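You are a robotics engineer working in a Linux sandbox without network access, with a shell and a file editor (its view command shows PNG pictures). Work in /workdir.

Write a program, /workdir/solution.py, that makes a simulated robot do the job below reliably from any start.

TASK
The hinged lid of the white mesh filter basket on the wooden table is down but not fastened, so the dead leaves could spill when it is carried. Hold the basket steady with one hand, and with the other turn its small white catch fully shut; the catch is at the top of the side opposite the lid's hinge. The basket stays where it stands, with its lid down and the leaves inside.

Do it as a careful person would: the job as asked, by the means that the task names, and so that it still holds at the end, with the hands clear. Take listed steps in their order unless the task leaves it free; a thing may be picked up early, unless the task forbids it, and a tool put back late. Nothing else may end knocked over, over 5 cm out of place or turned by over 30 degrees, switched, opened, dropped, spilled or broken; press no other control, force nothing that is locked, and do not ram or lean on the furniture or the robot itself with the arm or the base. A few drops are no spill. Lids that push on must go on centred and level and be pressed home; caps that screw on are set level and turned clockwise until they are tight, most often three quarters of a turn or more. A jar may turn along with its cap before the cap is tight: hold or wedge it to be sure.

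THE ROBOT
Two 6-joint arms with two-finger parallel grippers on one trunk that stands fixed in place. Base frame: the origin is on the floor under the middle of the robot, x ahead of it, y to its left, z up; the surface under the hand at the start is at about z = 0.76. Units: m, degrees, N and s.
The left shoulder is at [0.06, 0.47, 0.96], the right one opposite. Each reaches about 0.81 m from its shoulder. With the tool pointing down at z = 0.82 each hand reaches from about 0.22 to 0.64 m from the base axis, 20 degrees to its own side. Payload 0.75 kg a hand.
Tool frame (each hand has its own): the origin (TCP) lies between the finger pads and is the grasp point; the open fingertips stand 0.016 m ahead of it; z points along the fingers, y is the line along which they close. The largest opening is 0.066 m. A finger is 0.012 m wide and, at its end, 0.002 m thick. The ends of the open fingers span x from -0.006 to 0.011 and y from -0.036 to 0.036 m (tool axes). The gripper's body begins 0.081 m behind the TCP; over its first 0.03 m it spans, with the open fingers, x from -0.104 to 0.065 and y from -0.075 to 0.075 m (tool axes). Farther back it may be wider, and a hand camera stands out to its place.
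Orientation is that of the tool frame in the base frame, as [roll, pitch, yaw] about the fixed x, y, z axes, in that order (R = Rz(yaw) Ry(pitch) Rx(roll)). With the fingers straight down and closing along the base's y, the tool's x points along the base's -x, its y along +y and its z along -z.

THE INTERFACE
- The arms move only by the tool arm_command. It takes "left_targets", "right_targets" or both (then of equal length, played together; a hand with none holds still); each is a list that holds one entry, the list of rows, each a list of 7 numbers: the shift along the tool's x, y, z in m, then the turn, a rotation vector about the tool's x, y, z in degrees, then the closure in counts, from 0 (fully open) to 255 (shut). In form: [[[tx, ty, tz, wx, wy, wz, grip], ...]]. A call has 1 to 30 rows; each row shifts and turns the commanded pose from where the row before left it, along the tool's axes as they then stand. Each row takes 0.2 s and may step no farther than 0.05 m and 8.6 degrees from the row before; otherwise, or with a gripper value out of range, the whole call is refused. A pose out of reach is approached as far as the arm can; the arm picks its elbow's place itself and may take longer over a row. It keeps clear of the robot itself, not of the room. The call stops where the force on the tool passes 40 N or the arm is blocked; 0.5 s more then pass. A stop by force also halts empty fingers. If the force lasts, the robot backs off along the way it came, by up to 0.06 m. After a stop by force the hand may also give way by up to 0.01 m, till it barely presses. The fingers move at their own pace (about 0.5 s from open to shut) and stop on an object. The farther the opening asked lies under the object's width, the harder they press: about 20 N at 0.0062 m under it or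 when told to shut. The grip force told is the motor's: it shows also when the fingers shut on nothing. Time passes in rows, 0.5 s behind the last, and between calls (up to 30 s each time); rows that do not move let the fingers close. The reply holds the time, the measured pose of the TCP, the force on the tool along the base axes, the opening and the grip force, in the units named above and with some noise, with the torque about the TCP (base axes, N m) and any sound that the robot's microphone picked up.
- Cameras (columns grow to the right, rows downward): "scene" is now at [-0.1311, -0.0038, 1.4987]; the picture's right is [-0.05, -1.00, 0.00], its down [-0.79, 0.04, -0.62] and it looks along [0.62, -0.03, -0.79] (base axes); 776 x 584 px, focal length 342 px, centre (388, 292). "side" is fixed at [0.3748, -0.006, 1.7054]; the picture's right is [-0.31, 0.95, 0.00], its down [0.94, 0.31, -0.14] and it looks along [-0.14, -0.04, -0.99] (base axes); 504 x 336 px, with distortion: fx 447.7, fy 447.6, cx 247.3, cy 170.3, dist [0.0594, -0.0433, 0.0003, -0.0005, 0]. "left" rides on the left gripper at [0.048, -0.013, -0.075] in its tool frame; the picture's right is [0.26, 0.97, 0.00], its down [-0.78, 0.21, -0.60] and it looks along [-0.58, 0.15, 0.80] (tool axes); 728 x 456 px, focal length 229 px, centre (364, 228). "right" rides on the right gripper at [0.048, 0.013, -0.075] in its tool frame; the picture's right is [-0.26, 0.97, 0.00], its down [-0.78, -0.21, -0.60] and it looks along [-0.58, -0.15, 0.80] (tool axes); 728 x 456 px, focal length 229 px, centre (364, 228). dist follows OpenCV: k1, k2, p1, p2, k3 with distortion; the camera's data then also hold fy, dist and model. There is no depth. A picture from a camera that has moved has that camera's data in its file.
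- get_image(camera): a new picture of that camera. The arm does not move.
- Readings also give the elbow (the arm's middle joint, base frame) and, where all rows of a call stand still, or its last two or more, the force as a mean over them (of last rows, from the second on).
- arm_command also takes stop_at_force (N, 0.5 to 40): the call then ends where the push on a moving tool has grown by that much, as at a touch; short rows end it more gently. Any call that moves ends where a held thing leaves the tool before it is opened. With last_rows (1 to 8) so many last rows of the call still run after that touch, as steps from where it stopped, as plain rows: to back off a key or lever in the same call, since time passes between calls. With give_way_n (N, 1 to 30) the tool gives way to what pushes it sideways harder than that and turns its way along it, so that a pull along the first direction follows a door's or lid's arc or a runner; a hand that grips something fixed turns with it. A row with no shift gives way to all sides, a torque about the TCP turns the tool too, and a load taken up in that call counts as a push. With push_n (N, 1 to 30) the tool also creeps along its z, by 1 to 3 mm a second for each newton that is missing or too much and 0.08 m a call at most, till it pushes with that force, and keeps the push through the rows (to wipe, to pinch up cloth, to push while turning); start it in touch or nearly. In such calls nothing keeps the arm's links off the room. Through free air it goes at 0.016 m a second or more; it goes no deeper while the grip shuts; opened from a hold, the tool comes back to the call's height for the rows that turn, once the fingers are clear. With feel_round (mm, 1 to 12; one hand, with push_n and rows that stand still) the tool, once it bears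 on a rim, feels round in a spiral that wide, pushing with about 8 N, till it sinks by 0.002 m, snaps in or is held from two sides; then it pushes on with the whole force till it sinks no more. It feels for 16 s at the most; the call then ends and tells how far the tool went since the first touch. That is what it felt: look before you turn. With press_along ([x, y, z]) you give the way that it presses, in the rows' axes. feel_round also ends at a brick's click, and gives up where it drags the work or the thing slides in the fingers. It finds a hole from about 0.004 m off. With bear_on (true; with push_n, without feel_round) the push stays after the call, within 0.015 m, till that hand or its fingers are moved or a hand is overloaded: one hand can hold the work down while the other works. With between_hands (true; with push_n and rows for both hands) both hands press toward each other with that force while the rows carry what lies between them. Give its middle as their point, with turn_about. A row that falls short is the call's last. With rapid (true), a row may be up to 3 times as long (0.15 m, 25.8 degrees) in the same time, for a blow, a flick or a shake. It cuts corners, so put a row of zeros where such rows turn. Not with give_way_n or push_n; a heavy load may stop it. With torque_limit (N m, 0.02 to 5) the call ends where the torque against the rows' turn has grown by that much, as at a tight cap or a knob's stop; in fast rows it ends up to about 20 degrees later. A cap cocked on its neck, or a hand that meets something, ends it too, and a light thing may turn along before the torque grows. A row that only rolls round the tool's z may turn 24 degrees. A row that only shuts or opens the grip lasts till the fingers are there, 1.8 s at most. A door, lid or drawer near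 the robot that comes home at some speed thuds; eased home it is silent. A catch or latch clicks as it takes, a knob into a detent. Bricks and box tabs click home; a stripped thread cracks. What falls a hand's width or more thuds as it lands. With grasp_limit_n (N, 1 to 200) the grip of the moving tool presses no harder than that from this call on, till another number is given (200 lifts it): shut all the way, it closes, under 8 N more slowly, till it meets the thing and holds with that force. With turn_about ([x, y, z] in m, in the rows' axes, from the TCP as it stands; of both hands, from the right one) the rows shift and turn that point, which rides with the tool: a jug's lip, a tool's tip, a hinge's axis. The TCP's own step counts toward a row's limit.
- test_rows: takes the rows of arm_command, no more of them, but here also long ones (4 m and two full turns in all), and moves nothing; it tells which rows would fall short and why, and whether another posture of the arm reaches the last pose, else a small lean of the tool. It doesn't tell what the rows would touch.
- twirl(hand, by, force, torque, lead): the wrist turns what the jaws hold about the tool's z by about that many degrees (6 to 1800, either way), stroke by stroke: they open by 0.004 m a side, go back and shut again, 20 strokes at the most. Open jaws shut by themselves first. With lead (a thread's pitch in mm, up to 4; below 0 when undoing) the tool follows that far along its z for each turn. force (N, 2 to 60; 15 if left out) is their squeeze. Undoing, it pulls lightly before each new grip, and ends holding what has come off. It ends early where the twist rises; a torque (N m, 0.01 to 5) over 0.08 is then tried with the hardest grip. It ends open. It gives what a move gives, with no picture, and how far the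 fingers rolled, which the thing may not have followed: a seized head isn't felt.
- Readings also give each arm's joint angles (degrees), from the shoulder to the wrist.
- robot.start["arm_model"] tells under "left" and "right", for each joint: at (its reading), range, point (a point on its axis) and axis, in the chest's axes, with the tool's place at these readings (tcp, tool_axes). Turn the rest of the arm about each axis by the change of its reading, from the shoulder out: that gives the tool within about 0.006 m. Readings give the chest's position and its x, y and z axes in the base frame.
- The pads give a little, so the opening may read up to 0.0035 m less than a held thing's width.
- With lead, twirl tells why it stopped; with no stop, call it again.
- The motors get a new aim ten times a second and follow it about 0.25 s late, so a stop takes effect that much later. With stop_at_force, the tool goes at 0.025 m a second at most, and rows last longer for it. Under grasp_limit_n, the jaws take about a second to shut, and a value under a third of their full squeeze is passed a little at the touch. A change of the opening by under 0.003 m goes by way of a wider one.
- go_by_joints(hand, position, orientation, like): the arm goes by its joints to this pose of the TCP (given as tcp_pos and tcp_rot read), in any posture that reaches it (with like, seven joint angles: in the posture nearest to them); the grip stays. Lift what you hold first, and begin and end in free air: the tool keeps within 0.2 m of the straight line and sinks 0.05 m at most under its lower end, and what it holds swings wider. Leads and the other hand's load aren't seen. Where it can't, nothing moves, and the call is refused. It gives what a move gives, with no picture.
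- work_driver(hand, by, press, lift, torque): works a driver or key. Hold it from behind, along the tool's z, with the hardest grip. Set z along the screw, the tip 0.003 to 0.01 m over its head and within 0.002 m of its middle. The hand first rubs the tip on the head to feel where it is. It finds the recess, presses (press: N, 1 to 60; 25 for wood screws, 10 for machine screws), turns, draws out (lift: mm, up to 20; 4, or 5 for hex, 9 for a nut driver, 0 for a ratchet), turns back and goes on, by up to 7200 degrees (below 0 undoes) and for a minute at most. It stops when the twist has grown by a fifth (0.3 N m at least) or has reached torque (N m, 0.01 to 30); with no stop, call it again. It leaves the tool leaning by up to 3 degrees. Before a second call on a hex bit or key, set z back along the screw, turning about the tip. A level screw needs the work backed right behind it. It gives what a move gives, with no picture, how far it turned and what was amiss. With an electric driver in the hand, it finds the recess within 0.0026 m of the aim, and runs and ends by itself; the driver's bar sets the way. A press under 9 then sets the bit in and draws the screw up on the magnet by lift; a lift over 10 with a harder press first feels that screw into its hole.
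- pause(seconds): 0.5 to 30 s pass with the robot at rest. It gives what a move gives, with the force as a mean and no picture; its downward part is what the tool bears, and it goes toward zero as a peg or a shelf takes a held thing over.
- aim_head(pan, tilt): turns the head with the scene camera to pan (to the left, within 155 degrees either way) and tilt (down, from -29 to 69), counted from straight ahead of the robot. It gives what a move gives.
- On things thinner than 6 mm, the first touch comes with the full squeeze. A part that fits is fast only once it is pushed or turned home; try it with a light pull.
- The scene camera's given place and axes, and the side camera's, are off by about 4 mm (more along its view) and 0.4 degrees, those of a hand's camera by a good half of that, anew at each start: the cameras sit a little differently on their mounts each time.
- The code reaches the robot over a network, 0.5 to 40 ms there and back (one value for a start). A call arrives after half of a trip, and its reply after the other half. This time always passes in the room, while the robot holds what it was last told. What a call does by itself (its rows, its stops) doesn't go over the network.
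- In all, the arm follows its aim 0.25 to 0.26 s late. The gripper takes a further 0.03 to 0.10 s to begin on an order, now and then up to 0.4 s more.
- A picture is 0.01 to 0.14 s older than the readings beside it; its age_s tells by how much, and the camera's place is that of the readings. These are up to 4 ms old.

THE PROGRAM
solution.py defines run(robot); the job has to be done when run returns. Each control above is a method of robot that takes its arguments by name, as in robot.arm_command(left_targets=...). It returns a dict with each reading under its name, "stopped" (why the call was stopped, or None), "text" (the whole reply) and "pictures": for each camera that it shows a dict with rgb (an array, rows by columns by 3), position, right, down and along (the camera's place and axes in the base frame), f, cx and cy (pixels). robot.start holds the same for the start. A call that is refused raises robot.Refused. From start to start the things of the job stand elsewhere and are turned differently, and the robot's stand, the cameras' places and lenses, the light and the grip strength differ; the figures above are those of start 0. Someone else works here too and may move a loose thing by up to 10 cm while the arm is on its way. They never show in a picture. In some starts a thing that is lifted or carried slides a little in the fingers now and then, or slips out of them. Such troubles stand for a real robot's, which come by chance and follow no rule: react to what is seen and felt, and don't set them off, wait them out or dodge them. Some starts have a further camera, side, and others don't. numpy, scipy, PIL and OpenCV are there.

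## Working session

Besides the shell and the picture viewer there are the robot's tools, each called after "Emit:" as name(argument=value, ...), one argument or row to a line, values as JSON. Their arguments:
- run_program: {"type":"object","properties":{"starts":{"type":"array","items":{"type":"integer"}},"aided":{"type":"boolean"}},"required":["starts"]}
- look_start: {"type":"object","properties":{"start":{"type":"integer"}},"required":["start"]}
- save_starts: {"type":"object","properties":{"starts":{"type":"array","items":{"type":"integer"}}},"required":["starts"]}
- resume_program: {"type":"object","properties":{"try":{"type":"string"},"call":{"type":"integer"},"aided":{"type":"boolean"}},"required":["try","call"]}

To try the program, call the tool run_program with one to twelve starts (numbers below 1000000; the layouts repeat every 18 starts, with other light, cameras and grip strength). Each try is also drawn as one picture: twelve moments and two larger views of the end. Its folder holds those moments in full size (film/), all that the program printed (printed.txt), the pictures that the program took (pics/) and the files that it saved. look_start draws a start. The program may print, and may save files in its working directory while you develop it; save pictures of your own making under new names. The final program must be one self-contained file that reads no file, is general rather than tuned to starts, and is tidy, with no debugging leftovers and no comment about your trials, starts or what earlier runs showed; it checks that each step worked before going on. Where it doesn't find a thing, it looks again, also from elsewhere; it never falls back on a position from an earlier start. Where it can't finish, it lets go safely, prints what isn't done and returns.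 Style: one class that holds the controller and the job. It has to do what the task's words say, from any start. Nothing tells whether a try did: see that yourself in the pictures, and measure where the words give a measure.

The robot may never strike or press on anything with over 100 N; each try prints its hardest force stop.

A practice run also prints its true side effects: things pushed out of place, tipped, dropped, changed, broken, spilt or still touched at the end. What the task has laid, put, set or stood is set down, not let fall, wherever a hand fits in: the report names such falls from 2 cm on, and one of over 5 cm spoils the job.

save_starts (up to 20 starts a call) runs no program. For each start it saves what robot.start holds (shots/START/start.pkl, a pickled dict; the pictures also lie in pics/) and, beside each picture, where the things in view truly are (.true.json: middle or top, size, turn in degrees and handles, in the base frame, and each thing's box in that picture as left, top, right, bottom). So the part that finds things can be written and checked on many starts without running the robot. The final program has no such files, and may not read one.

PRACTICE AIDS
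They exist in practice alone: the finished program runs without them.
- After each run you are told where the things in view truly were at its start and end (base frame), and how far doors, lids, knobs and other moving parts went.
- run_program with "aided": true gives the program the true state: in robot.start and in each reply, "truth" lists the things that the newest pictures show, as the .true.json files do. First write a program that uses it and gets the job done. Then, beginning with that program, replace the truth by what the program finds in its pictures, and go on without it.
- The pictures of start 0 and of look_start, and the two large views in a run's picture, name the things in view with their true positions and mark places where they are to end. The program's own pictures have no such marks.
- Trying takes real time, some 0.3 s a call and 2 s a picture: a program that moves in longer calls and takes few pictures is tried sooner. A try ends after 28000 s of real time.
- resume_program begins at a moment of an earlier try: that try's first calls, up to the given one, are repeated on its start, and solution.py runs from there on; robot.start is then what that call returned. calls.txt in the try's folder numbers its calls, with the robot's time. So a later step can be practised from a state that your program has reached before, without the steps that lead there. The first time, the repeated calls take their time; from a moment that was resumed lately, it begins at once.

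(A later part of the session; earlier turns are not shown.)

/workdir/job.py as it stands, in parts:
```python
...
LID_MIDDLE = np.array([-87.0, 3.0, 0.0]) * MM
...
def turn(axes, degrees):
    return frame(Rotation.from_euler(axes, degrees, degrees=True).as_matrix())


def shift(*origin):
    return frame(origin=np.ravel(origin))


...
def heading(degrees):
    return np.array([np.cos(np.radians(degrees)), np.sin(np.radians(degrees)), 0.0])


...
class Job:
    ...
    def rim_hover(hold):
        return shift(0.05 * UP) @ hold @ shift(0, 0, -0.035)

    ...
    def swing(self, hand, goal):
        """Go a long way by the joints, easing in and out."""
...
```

Emit:
run_program(
  starts=[1809,1810,1811,1812,1813,1814,1815,1816,1817],
)

```text
start 1809: the program ran to its end; ended at 98 s after 62 calls; force stops 0; side effects: none; picture: runs/031_start1809/film.png
truly, at the start (base frame, m): filter basket middle [0.422, 0.043, 0.839], turned -102.0 degrees; filter basket catch middle [0.413, -0.042, 0.921], turned to 0.0 degrees (shut 90.0, open 0.0); filter basket lid middle [0.424, 0.043, 0.91], turned to -0.0 degrees (shut 0.0, open 120.0); dead leaf middle [0.364, 0.083, 0.771], turned -82.0 degrees; dead leaf middle [0.348, 0.017, 0.771], turned -117.0 degrees; dead leaf middle [0.398, 0.073, 0.771], turned -112.0 degrees; dead leaf middle [0.381, 0.01, 0.771], turned -90.0 degrees; dead leaf middle [0.463, 0.069, 0.771], turned -62.0 degrees; dead leaf middle [0.47, 0.003, 0.771], turned -152.0 degrees
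truly, at the end (base frame, m): filter basket middle [0.42, 0.043, 0.839], turned -102.0 degrees; filter basket catch middle [0.408, -0.038, 0.921], turned to 89.2 degrees (shut 90.0, open 0.0); filter basket lid middle [0.422, 0.044, 0.91], turned to -0.0 degrees (shut 0.0, open 120.0); spray bottle trigger middle [0.453, 0.586, 0.985], turned to -0.0 degrees (shut 0.0, open 20.0); large o-ring middle [0.41, 0.43, 0.762], turned 90.0 degrees; dead leaf middle [0.363, 0.083, 0.771], turned -82.0 degrees; small o-ring middle [0.47, 0.51, 0.762], turned 90.0 degrees; dead leaf middle [0.462, 0.069, 0.771], turned -62.0 degrees; spray bottle middle [0.44, 0.62, 0.895], turned 110.0 degrees; dead leaf middle [0.346, 0.018, 0.771], turned -117.0 degrees; dead leaf middle [0.379, 0.01, 0.771], turned -90.0 degrees; control box middle [0.64, 0.45, 0.843], turned 90.0 degrees; rear right guide roller middle [0.637, -0.367, 0.788], turned to -0.0 degrees (shut 0.0, open 360.0)
truly, parts that move: filter basket catch turns from 90 (shut) to 0 (open) degrees: 0 at the start, 0 to 90 on the way, 89.2 at the end; filter basket lid turns from 0 (shut) to 120 (open) degrees: -0 at the start, -0 to -0 on the way, -0 at the end; rear right guide roller turns from 0 (shut) to 360 (open) degrees: -0 at the start, -0 to -0 on the way, -0 at the end; spray bottle trigger turns from 0 (shut) to 20 (open) degrees: -0 at the start, -0 to -0 on the way, -0 at the end
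The catch is shut and the basket stands 2 mm from where it was found.

start 1810: the program ran to its end; ended at 100 s after 70 calls; force stops 0; side effects: none; picture: runs/031_start1810/film.png
truly, at the start (base frame, m): filter basket middle [0.421, -0.043, 0.839], turned -90.0 degrees; filter basket catch middle [0.431, -0.128, 0.921], turned to 0.0 degrees (shut 90.0, open 0.0); filter basket lid middle [0.423, -0.042, 0.91], turned to -0.0 degrees (shut 0.0, open 120.0); dead leaf middle [0.356, -0.016, 0.771], turned -70.0 degrees; dead leaf middle [0.391, -0.019, 0.771], turned -100.0 degrees; dead leaf middle [0.456, -0.009, 0.771], turned -50.0 degrees; dead leaf middle [0.354, -0.084, 0.771], turned -105.0 degrees; dead leaf middle [0.388, -0.084, 0.771], turned -78.0 degrees; dead leaf middle [0.476, -0.072, 0.771], turned -140.0 degrees
truly, at the end (base frame, m): filter basket middle [0.42, -0.042, 0.839], turned -89.0 degrees; filter basket catch middle [0.427, -0.124, 0.921], turned to 90.0 degrees (shut 90.0, open 0.0); filter basket lid middle [0.422, -0.041, 0.91], turned to -0.0 degrees (shut 0.0, open 120.0); dead leaf middle [0.353, -0.084, 0.771], turned -104.0 degrees; large o-ring middle [0.41, 0.48, 0.762], turned 90.0 degrees; dead leaf middle [0.387, -0.084, 0.771], turned -77.0 degrees; spray bottle trigger middle [0.453, 0.636, 0.985], turned to -0.0 degrees (shut 0.0, open 20.0); dead leaf middle [0.475, -0.071, 0.771], turned -139.0 degrees; dead leaf middle [0.355, -0.016, 0.771], turned -69.0 degrees; dead leaf middle [0.39, -0.018, 0.771], turned -99.0 degrees; rear right guide roller middle [0.637, -0.317, 0.788], turned to -0.0 degrees (shut 0.0, open 360.0); small o-ring middle [0.47, 0.56, 0.762], turned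 90.0 degrees; dead leaf middle [0.454, -0.008, 0.771], turned -49.0 degrees
truly, parts that move: filter basket catch turns from 90 (shut) to 0 (open) degrees: 0 at the start, 0 to 90 on the way, 90 at the end; filter basket lid turns from 0 (shut) to 120 (open) degrees: -0 at the start, -0 to -0 on the way, -0 at the end; rear right guide roller turns from 0 (shut) to 360 (open) degrees: -0 at the start, -0 to -0 on the way, -0 at the end; spray bottle trigger turns from 0 (shut) to 20 (open) degrees: -0 at the start, -0 to -0 on the way, -0 at the end; rear right wheel turns from 0 (shut) to 360 (open) degrees: -0 at the start, -0 to -0 on the way, -0 at the end; right hood latch turns from 90 (shut) to 0 (open) degrees: 0 at the start, 0 to 0 on the way, 0 at the end
The catch is shut and the basket stands 3 mm from where it was found.

start 1811: the program ran to its end; ended at 126 s after 91 calls; force stops 0; side effects: none; picture: runs/031_start1811/film.png
truly, at the start (base frame, m): filter basket middle [0.439, -0.068, 0.839], turned -176.0 degrees; filter basket catch middle [0.356, -0.084, 0.921], turned to 0.0 degrees (shut 90.0, open 0.0); filter basket lid middle [0.441, -0.07, 0.91], turned to -0.0 degrees (shut 0.0, open 120.0); dead leaf middle [0.415, -0.125, 0.771], turned 134.0 degrees; dead leaf middle [0.476, -0.1, 0.771], turned -136.0 degrees; dead leaf middle [0.396, -0.038, 0.771], turned -163.0 degrees; dead leaf middle [0.393, -0.004, 0.771], turned 169.0 degrees; cleaner hood middle [0.66, -0.395, 0.998], turned to 80.0 degrees (shut 0.0, open 100.0); rear right guide roller middle [0.587, -0.217, 0.788], turned to -0.0 degrees (shut 0.0, open 360.0); right hood latch middle [0.7, -0.286, 1.106], turned to 0.0 degrees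 (shut 90.0, open 0.0); dead leaf middle [0.461, -0.036, 0.771], turned 175.0 degrees; dead leaf middle [0.461, -0.001, 0.771], turned -155.0 degrees; rear right wheel middle [0.672, -0.216, 0.835], turned to -0.0 degrees (shut 0.0, open 360.0); left hood latch middle [0.7, -0.506, 1.106], turned to 0.0 degrees (shut 90.0, open 0.0)
truly, at the end (base frame, m): filter basket middle [0.44, -0.065, 0.839], turned -175.0 degrees; filter basket catch middle [0.359, -0.078, 0.921], turned to 90.0 degrees (shut 90.0, open 0.0); filter basket lid middle [0.441, -0.067, 0.91], turned to -0.0 degrees (shut 0.0, open 120.0); dead leaf middle [0.416, -0.123, 0.771], turned 135.0 degrees; cleaner hood middle [0.66, -0.395, 0.998], turned to 80.0 degrees (shut 0.0, open 100.0); right hood latch middle [0.7, -0.286, 1.106], turned to 0.0 degrees (shut 90.0, open 0.0); dead leaf middle [0.477, -0.097, 0.771], turned -135.0 degrees; dead leaf middle [0.397, -0.036, 0.771], turned -163.0 degrees; rear right guide roller middle [0.587, -0.217, 0.788], turned to -0.0 degrees (shut 0.0, open 360.0); large o-ring middle [0.36, 0.58, 0.762], turned 90.0 degrees; dead leaf middle [0.394, -0.002, 0.771], turned 170.0 degrees; dead leaf middle [0.462, -0.033, 0.771], turned 174.0 degrees; dead leaf middle [0.462, 0.002, 0.771], turned -155.0 degrees; rear right wheel middle [0.672, -0.216, 0.835], turned to -0.0 degrees (shut 0.0, open 360.0)
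truly, parts that move: filter basket catch turns from 90 (shut) to 0 (open) degrees: 0 at the start, 0 to 90 on the way, 90 at the end; filter basket lid turns from 0 (shut) to 120 (open) degrees: -0 at the start, -0 to -0 on the way, -0 at the end; cleaner hood turns from 0 (shut) to 100 (open) degrees: 80 at the start, 80 to 80 on the way, 80 at the end; rear right guide roller turns from 0 (shut) to 360 (open) degrees: -0 at the start, -0 to -0 on the way, -0 at the end; right hood latch turns from 90 (shut) to 0 (open) degrees: 0 at the start, 0 to 0 on the way, 0 at the end; rear right wheel turns from 0 (shut) to 360 (open) degrees: -0 at the start, -0 to -0 on the way, -0 at the end; left hood latch turns from 90 (shut) to 0 (open) degrees: 0 at the start, 0 to 0 on the way, 0 at the end; front right wheel turns from 0 (shut) to 360 (open) degrees: -0 at the start, -0 to -0 on the way, -0 at the end
The catch is shut and the basket stands 3 mm from where it was found.

start 1812: the program ran to its end; ended at 109 s after 79 calls; force stops 0; side effects: none; picture: runs/031_start1812/film.png
truly, at the start (base frame, m): filter basket middle [0.47, -0.04, 0.839], turned -135.0 degrees; filter basket catch middle [0.417, -0.106, 0.921], turned to 0.0 degrees (shut 90.0, open 0.0); filter basket lid middle [0.472, -0.041, 0.91], turned to -0.0 degrees (shut 0.0, open 120.0); dead leaf middle [0.394, -0.022, 0.771], turned -150.0 degrees; dead leaf middle [0.443, 0.025, 0.771], turned -115.0 degrees; dead leaf middle [0.418, -0.046, 0.771], turned -123.0 degrees; dead leaf middle [0.519, -0.04, 0.771], turned -95.0 degrees; dead leaf middle [0.489, -0.099, 0.771], turned 175.0 degrees; rear right guide roller middle [0.637, -0.367, 0.788], turned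 to -0.0 degrees (shut 0.0, open 360.0); right hood latch middle [0.75, -0.436, 1.106], turned to 0.0 degrees (shut 90.0, open 0.0); rear right wheel middle [0.722, -0.366, 0.835], turned to -0.0 degrees (shut 0.0, open 360.0); cleaner hood middle [0.71, -0.545, 0.998], turned to 80.0 degrees (shut 0.0, open 100.0)
truly, at the end (base frame, m): filter basket middle [0.469, -0.039, 0.839], turned -135.0 degrees; filter basket catch middle [0.415, -0.101, 0.921], turned to 90.0 degrees (shut 90.0, open 0.0); spray bottle trigger middle [0.453, 0.586, 0.985], turned to -0.0 degrees (shut 0.0, open 20.0); filter basket lid middle [0.472, -0.04, 0.91], turned to -0.0 degrees (shut 0.0, open 120.0); large o-ring middle [0.41, 0.43, 0.762], turned 90.0 degrees; dead leaf middle [0.488, -0.098, 0.771], turned 175.0 degrees; small o-ring middle [0.47, 0.51, 0.762], turned 90.0 degrees; dead leaf middle [0.417, -0.044, 0.771], turned -123.0 degrees; spray bottle middle [0.44, 0.62, 0.895], turned 110.0 degrees; dead leaf middle [0.393, -0.02, 0.771], turned -150.0 degrees; dead leaf middle [0.443, 0.026, 0.771], turned -115.0 degrees; control box middle [0.64, 0.45, 0.843], turned 90.0 degrees; rear right guide roller middle [0.637, -0.367, 0.788], turned to -0.0 degrees (shut 0.0, open 360.0)
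truly, parts that move: filter basket catch turns from 90 (shut) to 0 (open) degrees: 0 at the start, 0 to 90 on the way, 90 at the end; filter basket lid turns from 0 (shut) to 120 (open) degrees: -0 at the start, -0 to -0 on the way, -0 at the end; rear right guide roller turns from 0 (shut) to 360 (open) degrees: -0 at the start, -0 to -0 on the way, -0 at the end; right hood latch turns from 90 (shut) to 0 (open) degrees: 0 at the start, 0 to 0 on the way, 0 at the end; rear right wheel turns from 0 (shut) to 360 (open) degrees: -0 at the start, -0 to -0 on the way, -0 at the end; cleaner hood turns from 0 (shut) to 100 (open) degrees: 80 at the start, 80 to 80 on the way, 80 at the end; spray bottle trigger turns from 0 (shut) to 20 (open) degrees: -0 at the start, -0 to -0 on the way, -0 at the end; power switch turns from -14 (shut) to 14 (open) degrees: -14 at the start, -14 to -14 on the way, -14 at the end
The catch is shut and the basket stands 1 mm from where it was found.

start 1813: the program ran to its end; ended at 190 s after 131 calls; force stops 0; side effects: none; picture: runs/031_start1813/film.png
truly, at the start (base frame, m): filter basket middle [0.471, -0.142, 0.839], turned 84.0 degrees; filter basket catch middle [0.471, -0.057, 0.921], turned to 0.0 degrees (shut 90.0, open 0.0); filter basket lid middle [0.469, -0.143, 0.91], turned to -0.0 degrees (shut 0.0, open 120.0); right hood latch middle [0.7, -0.386, 1.106], turned to 0.0 degrees (shut 90.0, open 0.0); dead leaf middle [0.433, -0.173, 0.771], turned 124.0 degrees; dead leaf middle [0.419, -0.108, 0.771], turned 34.0 degrees; cleaner hood middle [0.66, -0.495, 0.998], turned to 80.0 degrees (shut 0.0, open 100.0); dead leaf middle [0.498, -0.169, 0.771], turned 74.0 degrees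; rear right guide roller middle [0.587, -0.317, 0.788], turned to -0.0 degrees (shut 0.0, open 360.0); dead leaf middle [0.533, -0.176, 0.771], turned 104.0 degrees; dead leaf middle [0.508, -0.105, 0.771], turned 96.0 degrees; rear right wheel middle [0.672, -0.316, 0.835], turned to -0.0 degrees (shut 0.0, open 360.0); dead leaf middle [0.542, -0.109, 0.771], turned 69.0 degrees
truly, at the end (base frame, m): filter basket middle [0.473, -0.146, 0.839], turned 82.0 degrees; filter basket catch middle [0.479, -0.064, 0.921], turned to 90.0 degrees (shut 90.0, open 0.0); filter basket lid middle [0.471, -0.147, 0.91], turned to -0.0 degrees (shut 0.0, open 120.0); dead leaf middle [0.434, -0.175, 0.771], turned 122.0 degrees; large o-ring middle [0.36, 0.48, 0.762], turned 90.0 degrees; dead leaf middle [0.422, -0.109, 0.771], turned 32.0 degrees; dead leaf middle [0.5, -0.174, 0.771], turned 72.0 degrees; dead leaf middle [0.534, -0.182, 0.771], turned 102.0 degrees; rear right guide roller middle [0.587, -0.317, 0.788], turned to -0.0 degrees (shut 0.0, open 360.0); right hood latch middle [0.7, -0.386, 1.106], turned to 0.0 degrees (shut 90.0, open 0.0); dead leaf middle [0.511, -0.109, 0.771], turned 94.0 degrees; cleaner hood middle [0.66, -0.495, 0.998], turned to 80.0 degrees (shut 0.0, open 100.0); control box middle [0.59, 0.5, 0.843], turned 90.0 degrees; dead leaf middle [0.545, -0.114, 0.771], turned 67.0 degrees; power switch middle [0.649, 0.422, 0.841], turned to -14.0 degrees (shut -14.0, open 14.0); rear right wheel middle [0.672, -0.316, 0.835], turned to -0.0 degrees (shut 0.0, open 360.0)
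truly, parts that move: filter basket catch turns from 90 (shut) to 0 (open) degrees: 0 at the start, 0 to 90 on the way, 90 at the end; filter basket lid turns from 0 (shut) to 120 (open) degrees: -0 at the start, -0 to -0 on the way, -0 at the end; right hood latch turns from 90 (shut) to 0 (open) degrees: 0 at the start, 0 to 0 on the way, 0 at the end; cleaner hood turns from 0 (shut) to 100 (open) degrees: 80 at the start, 80 to 80 on the way, 80 at the end; rear right guide roller turns from 0 (shut) to 360 (open) degrees: -0 at the start, -0 to -0 on the way, -0 at the end; rear right wheel turns from 0 (shut) to 360 (open) degrees: -0 at the start, -0 to -0 on the way, -0 at the end; power switch turns from -14 (shut) to 14 (open) degrees: -14 at the start, -14 to -14 on the way, -14 at the end; spray bottle trigger turns from 0 (shut) to 20 (open) degrees: -0 at the start, -0 to -0 on the way, -0 at the end
The catch is shut and the basket stands 4 mm from where it was found.

start 1814: the program ran to its end; ended at 112 s after 75 calls; force stops 0; side effects: none; picture: runs/031_start1814/film.png
truly, at the start (base frame, m): filter basket middle [0.429, 0.12, 0.839], turned -119.0 degrees; filter basket catch middle [0.396, 0.042, 0.921], turned to 0.0 degrees (shut 90.0, open 0.0); filter basket lid middle [0.431, 0.12, 0.91], turned to -0.0 degrees (shut 0.0, open 120.0); dead leaf middle [0.38, 0.101, 0.771], turned -107.0 degrees; dead leaf middle [0.385, 0.176, 0.771], turned -99.0 degrees; dead leaf middle [0.35, 0.117, 0.771], turned -134.0 degrees; dead leaf middle [0.414, 0.156, 0.771], turned -129.0 degrees; dead leaf middle [0.463, 0.068, 0.771], turned -169.0 degrees; dead leaf middle [0.476, 0.133, 0.771], turned -79.0 degrees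; large o-ring middle [0.41, 0.48, 0.762], turned 90.0 degrees; spray bottle trigger middle [0.453, 0.636, 0.985], turned to -0.0 degrees (shut 0.0, open 20.0)
truly, at the end (base frame, m): filter basket middle [0.429, 0.122, 0.839], turned -118.0 degrees; filter basket catch middle [0.395, 0.047, 0.921], turned to 90.0 degrees (shut 90.0, open 0.0); filter basket lid middle [0.431, 0.122, 0.91], turned to -0.0 degrees (shut 0.0, open 120.0); dead leaf middle [0.384, 0.177, 0.771], turned -98.0 degrees; dead leaf middle [0.414, 0.157, 0.771], turned -128.0 degrees; dead leaf middle [0.35, 0.118, 0.771], turned -133.0 degrees; dead leaf middle [0.38, 0.101, 0.771], turned -106.0 degrees; large o-ring middle [0.41, 0.48, 0.762], turned 90.0 degrees; spray bottle trigger middle [0.453, 0.636, 0.985], turned to -0.0 degrees (shut 0.0, open 20.0); dead leaf middle [0.476, 0.136, 0.771], turned -78.0 degrees; dead leaf middle [0.464, 0.071, 0.771], turned -168.0 degrees; rear right guide roller middle [0.637, -0.317, 0.788], turned to -0.0 degrees (shut 0.0, open 360.0); small o-ring middle [0.47, 0.56, 0.762], turned 90.0 degrees
truly, parts that move: filter basket catch turns from 90 (shut) to 0 (open) degrees: 0 at the start, 0 to 90 on the way, 90 at the end; filter basket lid turns from 0 (shut) to 120 (open) degrees: -0 at the start, -0 to -0 on the way, -0 at the end; spray bottle trigger turns from 0 (shut) to 20 (open) degrees: -0 at the start, -0 to -0 on the way, -0 at the end; rear right guide roller turns from 0 (shut) to 360 (open) degrees: -0 at the start, -0 to -0 on the way, -0 at the end; power switch turns from -14 (shut) to 14 (open) degrees: -14 at the start, -14 to -14 on the way, -14 at the end
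The catch is shut and the basket stands 2 mm from where it was found.

start 1815: the program ran to its end; ended at 115 s after 76 calls; force stops 0; side effects: none; picture: runs/031_start1815/film.png
truly, at the start (base frame, m): filter basket middle [0.484, -0.004, 0.839], turned -33.0 degrees; filter basket catch middle [0.56, -0.043, 0.921], turned to 0.0 degrees (shut 90.0, open 0.0); filter basket lid middle [0.484, -0.002, 0.91], turned to -0.0 degrees (shut 0.0, open 120.0); dead leaf middle [0.426, -0.044, 0.771], turned -13.0 degrees; dead leaf middle [0.482, -0.083, 0.771], turned -48.0 degrees; dead leaf middle [0.447, -0.016, 0.771], turned -43.0 degrees; dead leaf middle [0.5, -0.054, 0.771], turned -21.0 degrees; dead leaf middle [0.475, 0.044, 0.771], turned 7.0 degrees; dead leaf middle [0.538, 0.026, 0.771], turned -83.0 degrees; rear right guide roller middle [0.587, -0.217, 0.788], turned to -0.0 degrees (shut 0.0, open 360.0); rear right wheel middle [0.672, -0.216, 0.835], turned to -0.0 degrees (shut 0.0, open 360.0); right hood latch middle [0.7, -0.286, 1.106], turned to 0.0 degrees (shut 90.0, open 0.0); cleaner hood middle [0.66, -0.395, 0.998], turned to 80.0 degrees (shut 0.0, open 100.0)
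truly, at the end (base frame, m): filter basket middle [0.486, -0.005, 0.839], turned -32.0 degrees; filter basket catch middle [0.558, -0.044, 0.921], turned to 90.0 degrees (shut 90.0, open 0.0); cleaner hood middle [0.66, -0.395, 0.998], turned to 80.0 degrees (shut 0.0, open 100.0); filter basket lid middle [0.486, -0.002, 0.91], turned to -0.0 degrees (shut 0.0, open 120.0); right hood latch middle [0.7, -0.286, 1.106], turned to 0.0 degrees (shut 90.0, open 0.0); rear right guide roller middle [0.587, -0.217, 0.788], turned to -0.0 degrees (shut 0.0, open 360.0); dead leaf middle [0.485, -0.083, 0.771], turned -47.0 degrees; dead leaf middle [0.428, -0.045, 0.771], turned -12.0 degrees; large o-ring middle [0.36, 0.58, 0.762], turned 90.0 degrees; dead leaf middle [0.503, -0.055, 0.771], turned -20.0 degrees; dead leaf middle [0.45, -0.017, 0.771], turned -42.0 degrees; dead leaf middle [0.476, 0.043, 0.771], turned 8.0 degrees; rear right wheel middle [0.672, -0.216, 0.835], turned to -0.0 degrees (shut 0.0, open 360.0)
truly, parts that move: filter basket catch turns from 90 (shut) to 0 (open) degrees: 0 at the start, 0 to 90 on the way, 90 at the end; filter basket lid turns from 0 (shut) to 120 (open) degrees: -0 at the start, -0 to -0 on the way, -0 at the end; rear right guide roller turns from 0 (shut) to 360 (open) degrees: -0 at the start, -0 to -0 on the way, -0 at the end; rear right wheel turns from 0 (shut) to 360 (open) degrees: -0 at the start, -0 to -0 on the way, -0 at the end; right hood latch turns from 90 (shut) to 0 (open) degrees: 0 at the start, 0 to 0 on the way, 0 at the end; cleaner hood turns from 0 (shut) to 100 (open) degrees: 80 at the start, 80 to 80 on the way, 80 at the end; front right wheel turns from 0 (shut) to 360 (open) degrees: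 -0 at the start, -0 to -0 on the way, -0 at the end; right intake flap turns from 0 (shut) to 70 (open) degrees: -0 at the start, -0 to -0 on the way, -0 at the end
The catch is shut and the basket stands 3 mm from where it was found.

start 1816: the program ran to its end; ended at 193 s after 138 calls; force stops 0; side effects: none; picture: runs/031_start1816/film.png
truly, at the start (base frame, m): filter basket middle [0.546, 0.008, 0.839], turned -76.0 degrees; filter basket catch middle [0.574, -0.072, 0.921], turned to 0.0 degrees (shut 90.0, open 0.0); filter basket lid middle [0.547, 0.01, 0.91], turned to -0.0 degrees (shut 0.0, open 120.0); dead leaf middle [0.476, 0.019, 0.771], turned -56.0 degrees; dead leaf middle [0.49, -0.047, 0.771], turned -91.0 degrees; dead leaf middle [0.511, 0.024, 0.771], turned -86.0 degrees; dead leaf middle [0.523, -0.039, 0.771], turned -64.0 degrees; dead leaf middle [0.572, 0.049, 0.771], turned -36.0 degrees; rear right guide roller middle [0.587, -0.217, 0.788], turned to -0.0 degrees (shut 0.0, open 360.0); right hood latch middle [0.7, -0.286, 1.106], turned to 0.0 degrees (shut 90.0, open 0.0); rear right wheel middle [0.672, -0.216, 0.835], turned to -0.0 degrees (shut 0.0, open 360.0); dead leaf middle [0.606, -0.007, 0.771], turned -126.0 degrees; cleaner hood middle [0.66, -0.395, 0.998], turned to 80.0 degrees (shut 0.0, open 100.0)
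truly, at the end (base frame, m): filter basket middle [0.544, 0.007, 0.839], turned -77.0 degrees; filter basket catch middle [0.568, -0.071, 0.921], turned to 90.0 degrees (shut 90.0, open 0.0); cleaner hood middle [0.66, -0.395, 0.998], turned to 80.0 degrees (shut 0.0, open 100.0); right hood latch middle [0.7, -0.286, 1.106], turned to 0.0 degrees (shut 90.0, open 0.0); rear right guide roller middle [0.587, -0.217, 0.788], turned to -0.0 degrees (shut 0.0, open 360.0); filter basket lid middle [0.546, 0.009, 0.91], turned to -0.0 degrees (shut 0.0, open 120.0); large o-ring middle [0.36, 0.58, 0.762], turned 90.0 degrees; dead leaf middle [0.488, -0.048, 0.771], turned -92.0 degrees; left hood latch middle [0.7, -0.506, 1.106], turned to 0.0 degrees (shut 90.0, open 0.0); rear right wheel middle [0.672, -0.216, 0.835], turned to -0.0 degrees (shut 0.0, open 360.0); dead leaf middle [0.474, 0.019, 0.771], turned -57.0 degrees
truly, parts that move: filter basket catch turns from 90 (shut) to 0 (open) degrees: 0 at the start, 0 to 90 on the way, 90 at the end; filter basket lid turns from 0 (shut) to 120 (open) degrees: -0 at the start, -0 to -0 on the way, -0 at the end; rear right guide roller turns from 0 (shut) to 360 (open) degrees: -0 at the start, -0 to -0 on the way, -0 at the end; right hood latch turns from 90 (shut) to 0 (open) degrees: 0 at the start, 0 to 0 on the way, 0 at the end; rear right wheel turns from 0 (shut) to 360 (open) degrees: -0 at the start, -0 to -0 on the way, -0 at the end; cleaner hood turns from 0 (shut) to 100 (open) degrees: 80 at the start, 80 to 80 on the way, 80 at the end; left hood latch turns from 90 (shut) to 0 (open) degrees: 0 at the start, 0 to 0 on the way, 0 at the end; front right wheel turns from 0 (shut) to 360 (open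) degrees: -0 at the start, -0 to -0 on the way, -0 at the end
The catch is shut and the basket stands 2 mm from where it was found.

start 1817: the program ran to its end; ended at 89 s after 61 calls; force stops 0; side effects: none; picture: runs/031_start1817/film.png
truly, at the start (base frame, m): filter basket middle [0.424, 0.043, 0.839], turned -140.0 degrees; filter basket catch middle [0.365, -0.019, 0.921], turned to 0.0 degrees (shut 90.0, open 0.0); filter basket lid middle [0.426, 0.042, 0.91], turned to -0.0 degrees (shut 0.0, open 120.0); dead leaf middle [0.349, 0.068, 0.771], turned -155.0 degrees; dead leaf middle [0.403, 0.11, 0.771], turned -120.0 degrees; dead leaf middle [0.371, 0.042, 0.771], turned -128.0 degrees; dead leaf middle [0.423, 0.081, 0.771], turned -150.0 degrees; dead leaf middle [0.437, -0.018, 0.771], turned 170.0 degrees; dead leaf middle [0.473, 0.038, 0.771], turned -100.0 degrees; rear right guide roller middle [0.637, -0.167, 0.788], turned to -0.0 degrees (shut 0.0, open 360.0); rear right wheel middle [0.722, -0.166, 0.835], turned to -0.0 degrees (shut 0.0, open 360.0); cleaner hood middle [0.71, -0.345, 0.998], turned to 80.0 degrees (shut 0.0, open 100.0); right hood latch middle [0.75, -0.236, 1.106], turned to 0.0 degrees (shut 90.0, open 0.0)
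truly, at the end (base frame, m): filter basket middle [0.423, 0.043, 0.839], turned -140.0 degrees; filter basket catch middle [0.364, -0.013, 0.921], turned to 90.0 degrees (shut 90.0, open 0.0); filter basket lid middle [0.425, 0.042, 0.91], turned to -0.0 degrees (shut 0.0, open 120.0); dead leaf middle [0.402, 0.11, 0.771], turned -120.0 degrees; dead leaf middle [0.348, 0.068, 0.771], turned -155.0 degrees; dead leaf middle [0.422, 0.082, 0.771], turned -150.0 degrees; dead leaf middle [0.37, 0.042, 0.771], turned -128.0 degrees; cleaner hood middle [0.71, -0.345, 0.998], turned to 80.0 degrees (shut 0.0, open 100.0); dead leaf middle [0.436, -0.018, 0.771], turned 170.0 degrees; dead leaf middle [0.471, 0.038, 0.771], turned -100.0 degrees
truly, parts that move: filter basket catch turns from 90 (shut) to 0 (open) degrees: 0 at the start, 0 to 90 on the way, 90 at the end; filter basket lid turns from 0 (shut) to 120 (open) degrees: -0 at the start, -0 to -0 on the way, -0 at the end; rear right guide roller turns from 0 (shut) to 360 (open) degrees: -0 at the start, -0 to -0 on the way, -0 at the end; rear right wheel turns from 0 (shut) to 360 (open) degrees: -0 at the start, -0 to -0 on the way, -0 at the end; cleaner hood turns from 0 (shut) to 100 (open) degrees: 80 at the start, 80 to 80 on the way, 80 at the end; right hood latch turns from 90 (shut) to 0 (open) degrees: 0 at the start, 0 to 0 on the way, 0 at the end
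The catch is shut and the basket stands 2 mm from where it was found.
```

View /workdir/runs/030_start1808/film.png

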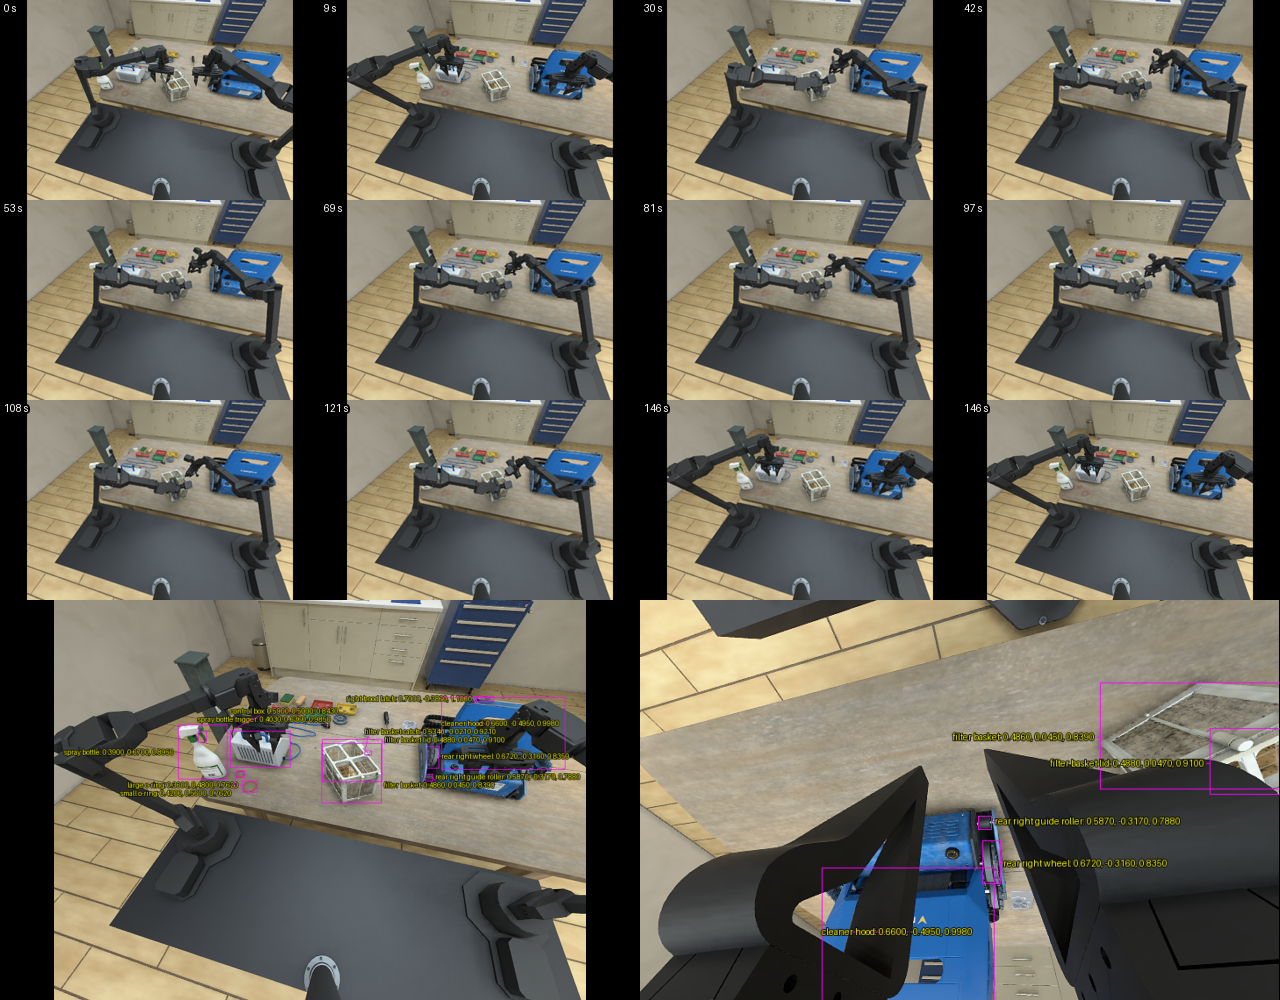

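```bash
cd /workdir && ls runs/031_start1816 && head -c 1500 runs/031_start1816/calls.txt; echo; for d in runs/030_start* runs/031_start*; do echo "$d: $(grep -c . $d/calls.txt) calls; stops: $(grep -i -c -E 'stop|left the' $d/calls.txt); $(cat $d/printed.txt | tr '\n' ' ')"; done; cat dbg.py quiet.py; cat pr.py
```

```text
calls.txt
film
film.png
pics
printed.txt
solution.py
1 1.1 s arm_command
2 3.8 s arm_command
3 4.6 s go_by_joints
4 5.3 s arm_command
5 8.1 s arm_command
6 8.9 s go_by_joints
7 8.9 s get_image
8 15.7 s arm_command
9 20.1 s arm_command
10 20.1 s get_image
11 23.5 s arm_command
12 27.9 s arm_command
13 27.9 s get_image
14 28.9 s get_image
15 32.3 s arm_command
16 32.4 s get_image
17 33.9 s arm_command
18 33.9 s get_image
19 36.2 s arm_command
20 37.6 s arm_command
21 38.9 s arm_command
22 39.0 s get_image
23 40.5 s arm_command
24 41.4 s arm_command
25 42.8 s arm_command
26 44.5 s arm_command
27 46.1 s arm_command
28 46.2 s get_image
29 49.3 s arm_command
30 51.8 s arm_command
31 53.1 s arm_command
32 54.5 s arm_command
33 55.9 s arm_command
34 57.2 s arm_command
35 57.2 s get_image
36 58.8 s arm_command
37 60.1 s arm_command
38 61.5 s arm_command
39 61.5 s get_image
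40 63.2 s arm_command
41 64.5 s arm_command
42 65.9 s arm_command
43 67.2 s arm_command
44 68.6 s arm_command
45 69.9 s arm_command
46 71.3 s arm_command
47 72.7 s arm_command
48 72.7 s get_image
49 74.2 s arm_command
50 75.5 s arm_command
51 76.9 s arm_command
52 78.2 s arm_command
53 79.6 s arm_command
54 81.0 s arm_command
55 82.3 s arm_command
56 83.7 s arm_command
57 83.7 s get_image
58 85.2 s arm_command
59 86.5 s arm_command
60 87.9 s arm_command
61 89.3 s arm_command
62 90.6 s arm_command
63 92.0 s arm_command
64 93.3 s arm_command
65 94.7 s arm_command
66 94.7 s get_image
67 96.2 s arm_command
68 97.6 s arm_command
69 98.9 s arm_command
70 100.3 s arm_command
runs/030_start1800: 68 calls; stops: 0; The catch is shut and the basket stands 1 mm from where it was found. 
runs/030_start1801: 63 calls; stops: 0; The catch is shut and the basket stands 2 mm from where it was found. 
runs/030_start1802: 77 calls; stops: 0; The catch is shut and the basket stands 2 mm from where it was found. 
runs/030_start1803: 71 calls; stops: 0; The catch is shut and the basket stands 1 mm from where it was found. 
runs/030_start1804: 78 calls; stops: 0; The catch is shut and the basket stands 1 mm from where it was found. 
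runs/030_start1805: 65 calls; stops: 0; The catch is shut and the basket stands 3 mm from where it was found. 
runs/030_start1806: 75 calls; stops: 0; The catch is shut and the basket stands 1 mm from where it was found. 
runs/030_start1807: 70 calls; stops: 0; The catch is shut and the basket stands 3 mm from where it was found. 
runs/030_start1808: 99 calls; stops: 0; The catch is shut and the basket stands 1 mm from where it was found. 
runs/031_start1809: 62 calls; stops: 0; The catch is shut and the basket stands 2 mm from where it was found. 
runs/031_start1810: 70 calls; stops: 0; The catch is shut and the basket stands 3 mm from where it was found. 
runs/031_start1811: 91 calls; stops: 0; The catch is shut and the basket stands 3 mm from where it was found. 
runs/031_start1812: 79 calls; stops: 0; The catch is shut and the basket stands 1 mm from where it was found. 
runs/031_start1813: 131 calls; stops: 0; The catch is shut and the basket stands 4 mm from where it was found. 
runs/031_start1814: 75 calls; stops: 0; The catch is shut and the basket stands 2 mm from where it was found. 
runs/031_start1815: 76 calls; stops: 0; The catch is shut and the basket stands 3 mm from where it was found. 
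runs/031_start1816: 138 calls; stops: 0; The catch is shut and the basket stands 2 mm from where it was found. 
runs/031_start1817: 61 calls; stops: 0; The catch is shut and the basket stands 2 mm from where it was found. 


class Dbg(Job):
    def __init__(self, robot):
        super().__init__(robot)
        self.rec = []; self.calls = 0
        np.set_printoptions(precision=1, suppress=True, linewidth=200)
    def tr(self):
        T = {o["name"]: o for o in self.state.get("truth", [])}
        b, c = T.get("filter basket"), T.get("filter basket catch")
        return "%s %s" % ((b["centre"], b["yaw"]) if b else "", "CATCH %.1f" % c["now"] if c else "")
    def play(self, hand, poses, **o):
        ok = super().play(hand, poses, **o); self.calls += 1
        if not ok: print("STOP", self.state["stopped"])
        return ok
    def plan(self, b):
        p = super().plan(b); print("plan", b[:2, 3] * 1000, "%.0f" % bearing(b[:3, 0]), p[0], p[1][:3, 3] * 1000, p[2], p[3]); return p
    def snap(self, name):
        g = self.robot.get_image
        def gi(**k):
            r = g(**k)
            if "truth" in r: self.state["truth"] = r["truth"]
            return r
        self.robot.get_image = gi
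        try: self.pic = super().snap(name)
        finally: self.robot.get_image = g
        return self.pic
    def sight(self, hand, afresh=False):
        try: rel = super().sight(hand, afresh)
        except RuntimeError:
            print("LOST", hand, self.quality, self.tr()); raise
        p, T = self.view
        self.rec.append(dict(tag="%d" % len(self.rec), hand=hand, T=T, mount=self.mount[hand], width=self.opening(hand), pic={k: p[k] for k in ("rgb", "f", "cx", "cy", "clear")}, truth=self.state.get("truth")))
        print(" %2d %s n%d" % (len(self.rec) - 1, hand[0], self.calls), "%d/%d" % self.quality, "tip", place(rel, TIP) * 1000, "lean %.0f lat %.0f yaw %.1f bend %.0f w %.1f F %.0f" % (np.degrees(np.arccos(-rel[2, 2])), np.degrees(np.arcsin(rel[2, 1])), (bearing(np.cross(rel[:3, 1], UP)) - 91.1 + 30) % 180 - 30, self.joints(hand, self.tool(hand))[2], self.opening(hand) * 1000, self.state[hand + "_finger_force"]), "seen", self.seen[hand][:3, 3] * 1000, self.tr())
        self.calls = 0
        return rel
    def fit(self, *a, **k):
        r = super().fit(*a, **k); self.quality = r[1:]; return r
    def peek(self, hand, tag):
        if hand in self.lowered and self.state.get("truth"):
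            keep = dict(self.seen); print(tag, end="")
            try: self.sight(hand)
            except RuntimeError: pass
            self.seen = keep
    def set_grip(self, hand, w, *o):
        r = super().set_grip(hand, w, *o); self.peek(hand, "grip"); return r
    def heave(self, hand, h):
        if h == 0.0005: self.peek(hand, "done")
        r = super().heave(hand, h)
        if h == 0.0005: self.peek(hand, "ease")
        return r
    def catch_angle(self, *a):
        r = super().catch_angle(*a); print("ANGLE %d %.2f" % r, self.tr()); self.rec[-1]["tag"] = "look"; return r


def run(robot):
    J = Dbg(robot)
    try: J.run()
    finally:
        import pickle; pickle.dump(J.rec, open("rec.pkl", "wb"))


def run(robot):
    import builtins
    log = open("log.txt", "w"); p = builtins.print
    builtins.print = lambda *a, **k: (p(*a, **k, file=log), log.flush(), p(*a, **k) if str(a[0]).startswith(("Setback", "STOP", "Not", "The")) else None)
    try: Dbg(robot).run()
    finally: builtins.print = p
import sys, re, glob
for pat in sys.argv[1:]:
    for d in sorted(glob.glob(pat)):
        print("==", d)
        for l in open(d + "/" + ("log.txt" if glob.glob(d + "/log.txt") else "printed.txt") + ""):
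            l = l.rstrip()
            l = re.sub(r"seen \[.*?\] ", "", l); l = re.sub(r"\(\[.*?\], .*?\) ", "", l); l = re.sub(r" +", " ", l)
            print(l[:140])
```

```bash
cd /workdir && ls runs/031_start1816/pics | head -80 | tr '\n' ' '; echo; for d in runs/030_start* runs/031_start*; do echo "$d: $(ls $d/pics | grep png | sed 's/.*_//; s/.png//' | cut -c1 | tr -d '\n')"; done
cat > fake.py <<'EOF'


class Fake(Dbg):
    """Believes in a wrong basket place once, as after a move by someone else."""
    def __init__(self, robot):
        super().__init__(robot)
        self.rng = np.random.default_rng(int(abs(robot.start["left_ft_force"][0] * 1e3 + robot.start["right_tcp_pos"][0] * 1e5 + robot.start["left_tcp_pos"][1] * 1e4)))
        self.when = self.rng.choice(["find", "find", "second", "hold"])
        a = self.rng.uniform(0, 360); self.off = self.rng.uniform(0.02, 0.10) * heading(a); self.rot = self.rng.uniform(-20, 20)
        print("The fake:", self.when, self.off * 1000, "%.0f" % self.rot)
    def wrong(self, b):
        return shift(self.off) @ b @ shift(LID_MIDDLE) @ turn("z", self.rot) @ shift(-LID_MIDDLE)
    def find_basket(self):
        b = super().find_basket()
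        if self.when == "find":
            self.when = None; return self.wrong(b)
        return b
    def approach(self, hand, hover):
        if self.when == "second" and self.seen:
            self.when = None; self.basket = self.wrong(self.basket)
            for h in self.seen: self.seen[h] = self.wrong(self.seen[h])
        return super().approach(hand, hover)
    def take_hold(self, hand, hold):
        if self.when == "hold":
            self.when = None; self.basket = self.wrong(self.basket)
            for h in self.seen: self.seen[h] = self.wrong(self.seen[h])
            self.swing(hand, self.basket @ self.rim_hover(hold))
        return super().take_hold(hand, hold)


Dbg0 = Dbg
Dbg = Fake
EOF
cat job.py dbg.py fake.py quiet.py > solution.py
```

```text
000_left.json 000_left.png 000_right.json 000_right.png 000_scene.json 000_scene.png 000_side.json 000_side.png 008_scene.json 008_scene.png 012_left.json 012_left.png 016_right.json 016_right.png 017_left.json 017_left.png 020_left.json 020_left.png 022_left.json 022_left.png 027_left.json 027_left.png 034_right.json 034_right.png 043_right.json 043_right.png 048_right.json 048_right.png 059_right.json 059_right.png 070_right.json 070_right.png 081_right.json 081_right.png 092_right.json 092_right.png 103_right.json 103_right.png 121_right.json 121_right.png 127_right.json 127_right.png 135_right.json 135_right.png 144_right.json 144_right.png 157_right.json 157_right.png 165_scene.json 165_scene.png 
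runs/030_start1800: lrsssrlrrrrrllllls
runs/030_start1801: lrsssrlrrrllllls
runs/030_start1802: lrssslrllllrrrrrs
runs/030_start1803: lrsssrlrrrrrllllls
runs/030_start1804: lrsssrlrrrrllllls
runs/030_start1805: lrssslrllllrrrrs
runs/030_start1806: lrsssrlrrrrllllls
runs/030_start1807: lrssslrllllrrrrs
runs/030_start1808: lrssslrlllrrrrrrrs
runs/031_start1809: lrssslrllllrrrrs
runs/031_start1810: lrssslrlllllrrrrrs
runs/031_start1811: lrssslrllllllrrrrrrs
runs/031_start1812: lrssslrlllllrrrrrrs
runs/031_start1813: lrsssrlrrrlllllllllllls
runs/031_start1814: lrssslrlllrrrrrrs
runs/031_start1815: lrssslrlllrrrrs
runs/031_start1816: lrssslrllllrrrrrrrrrrrrrs
runs/031_start1817: lrssslrlllrrrrs
```

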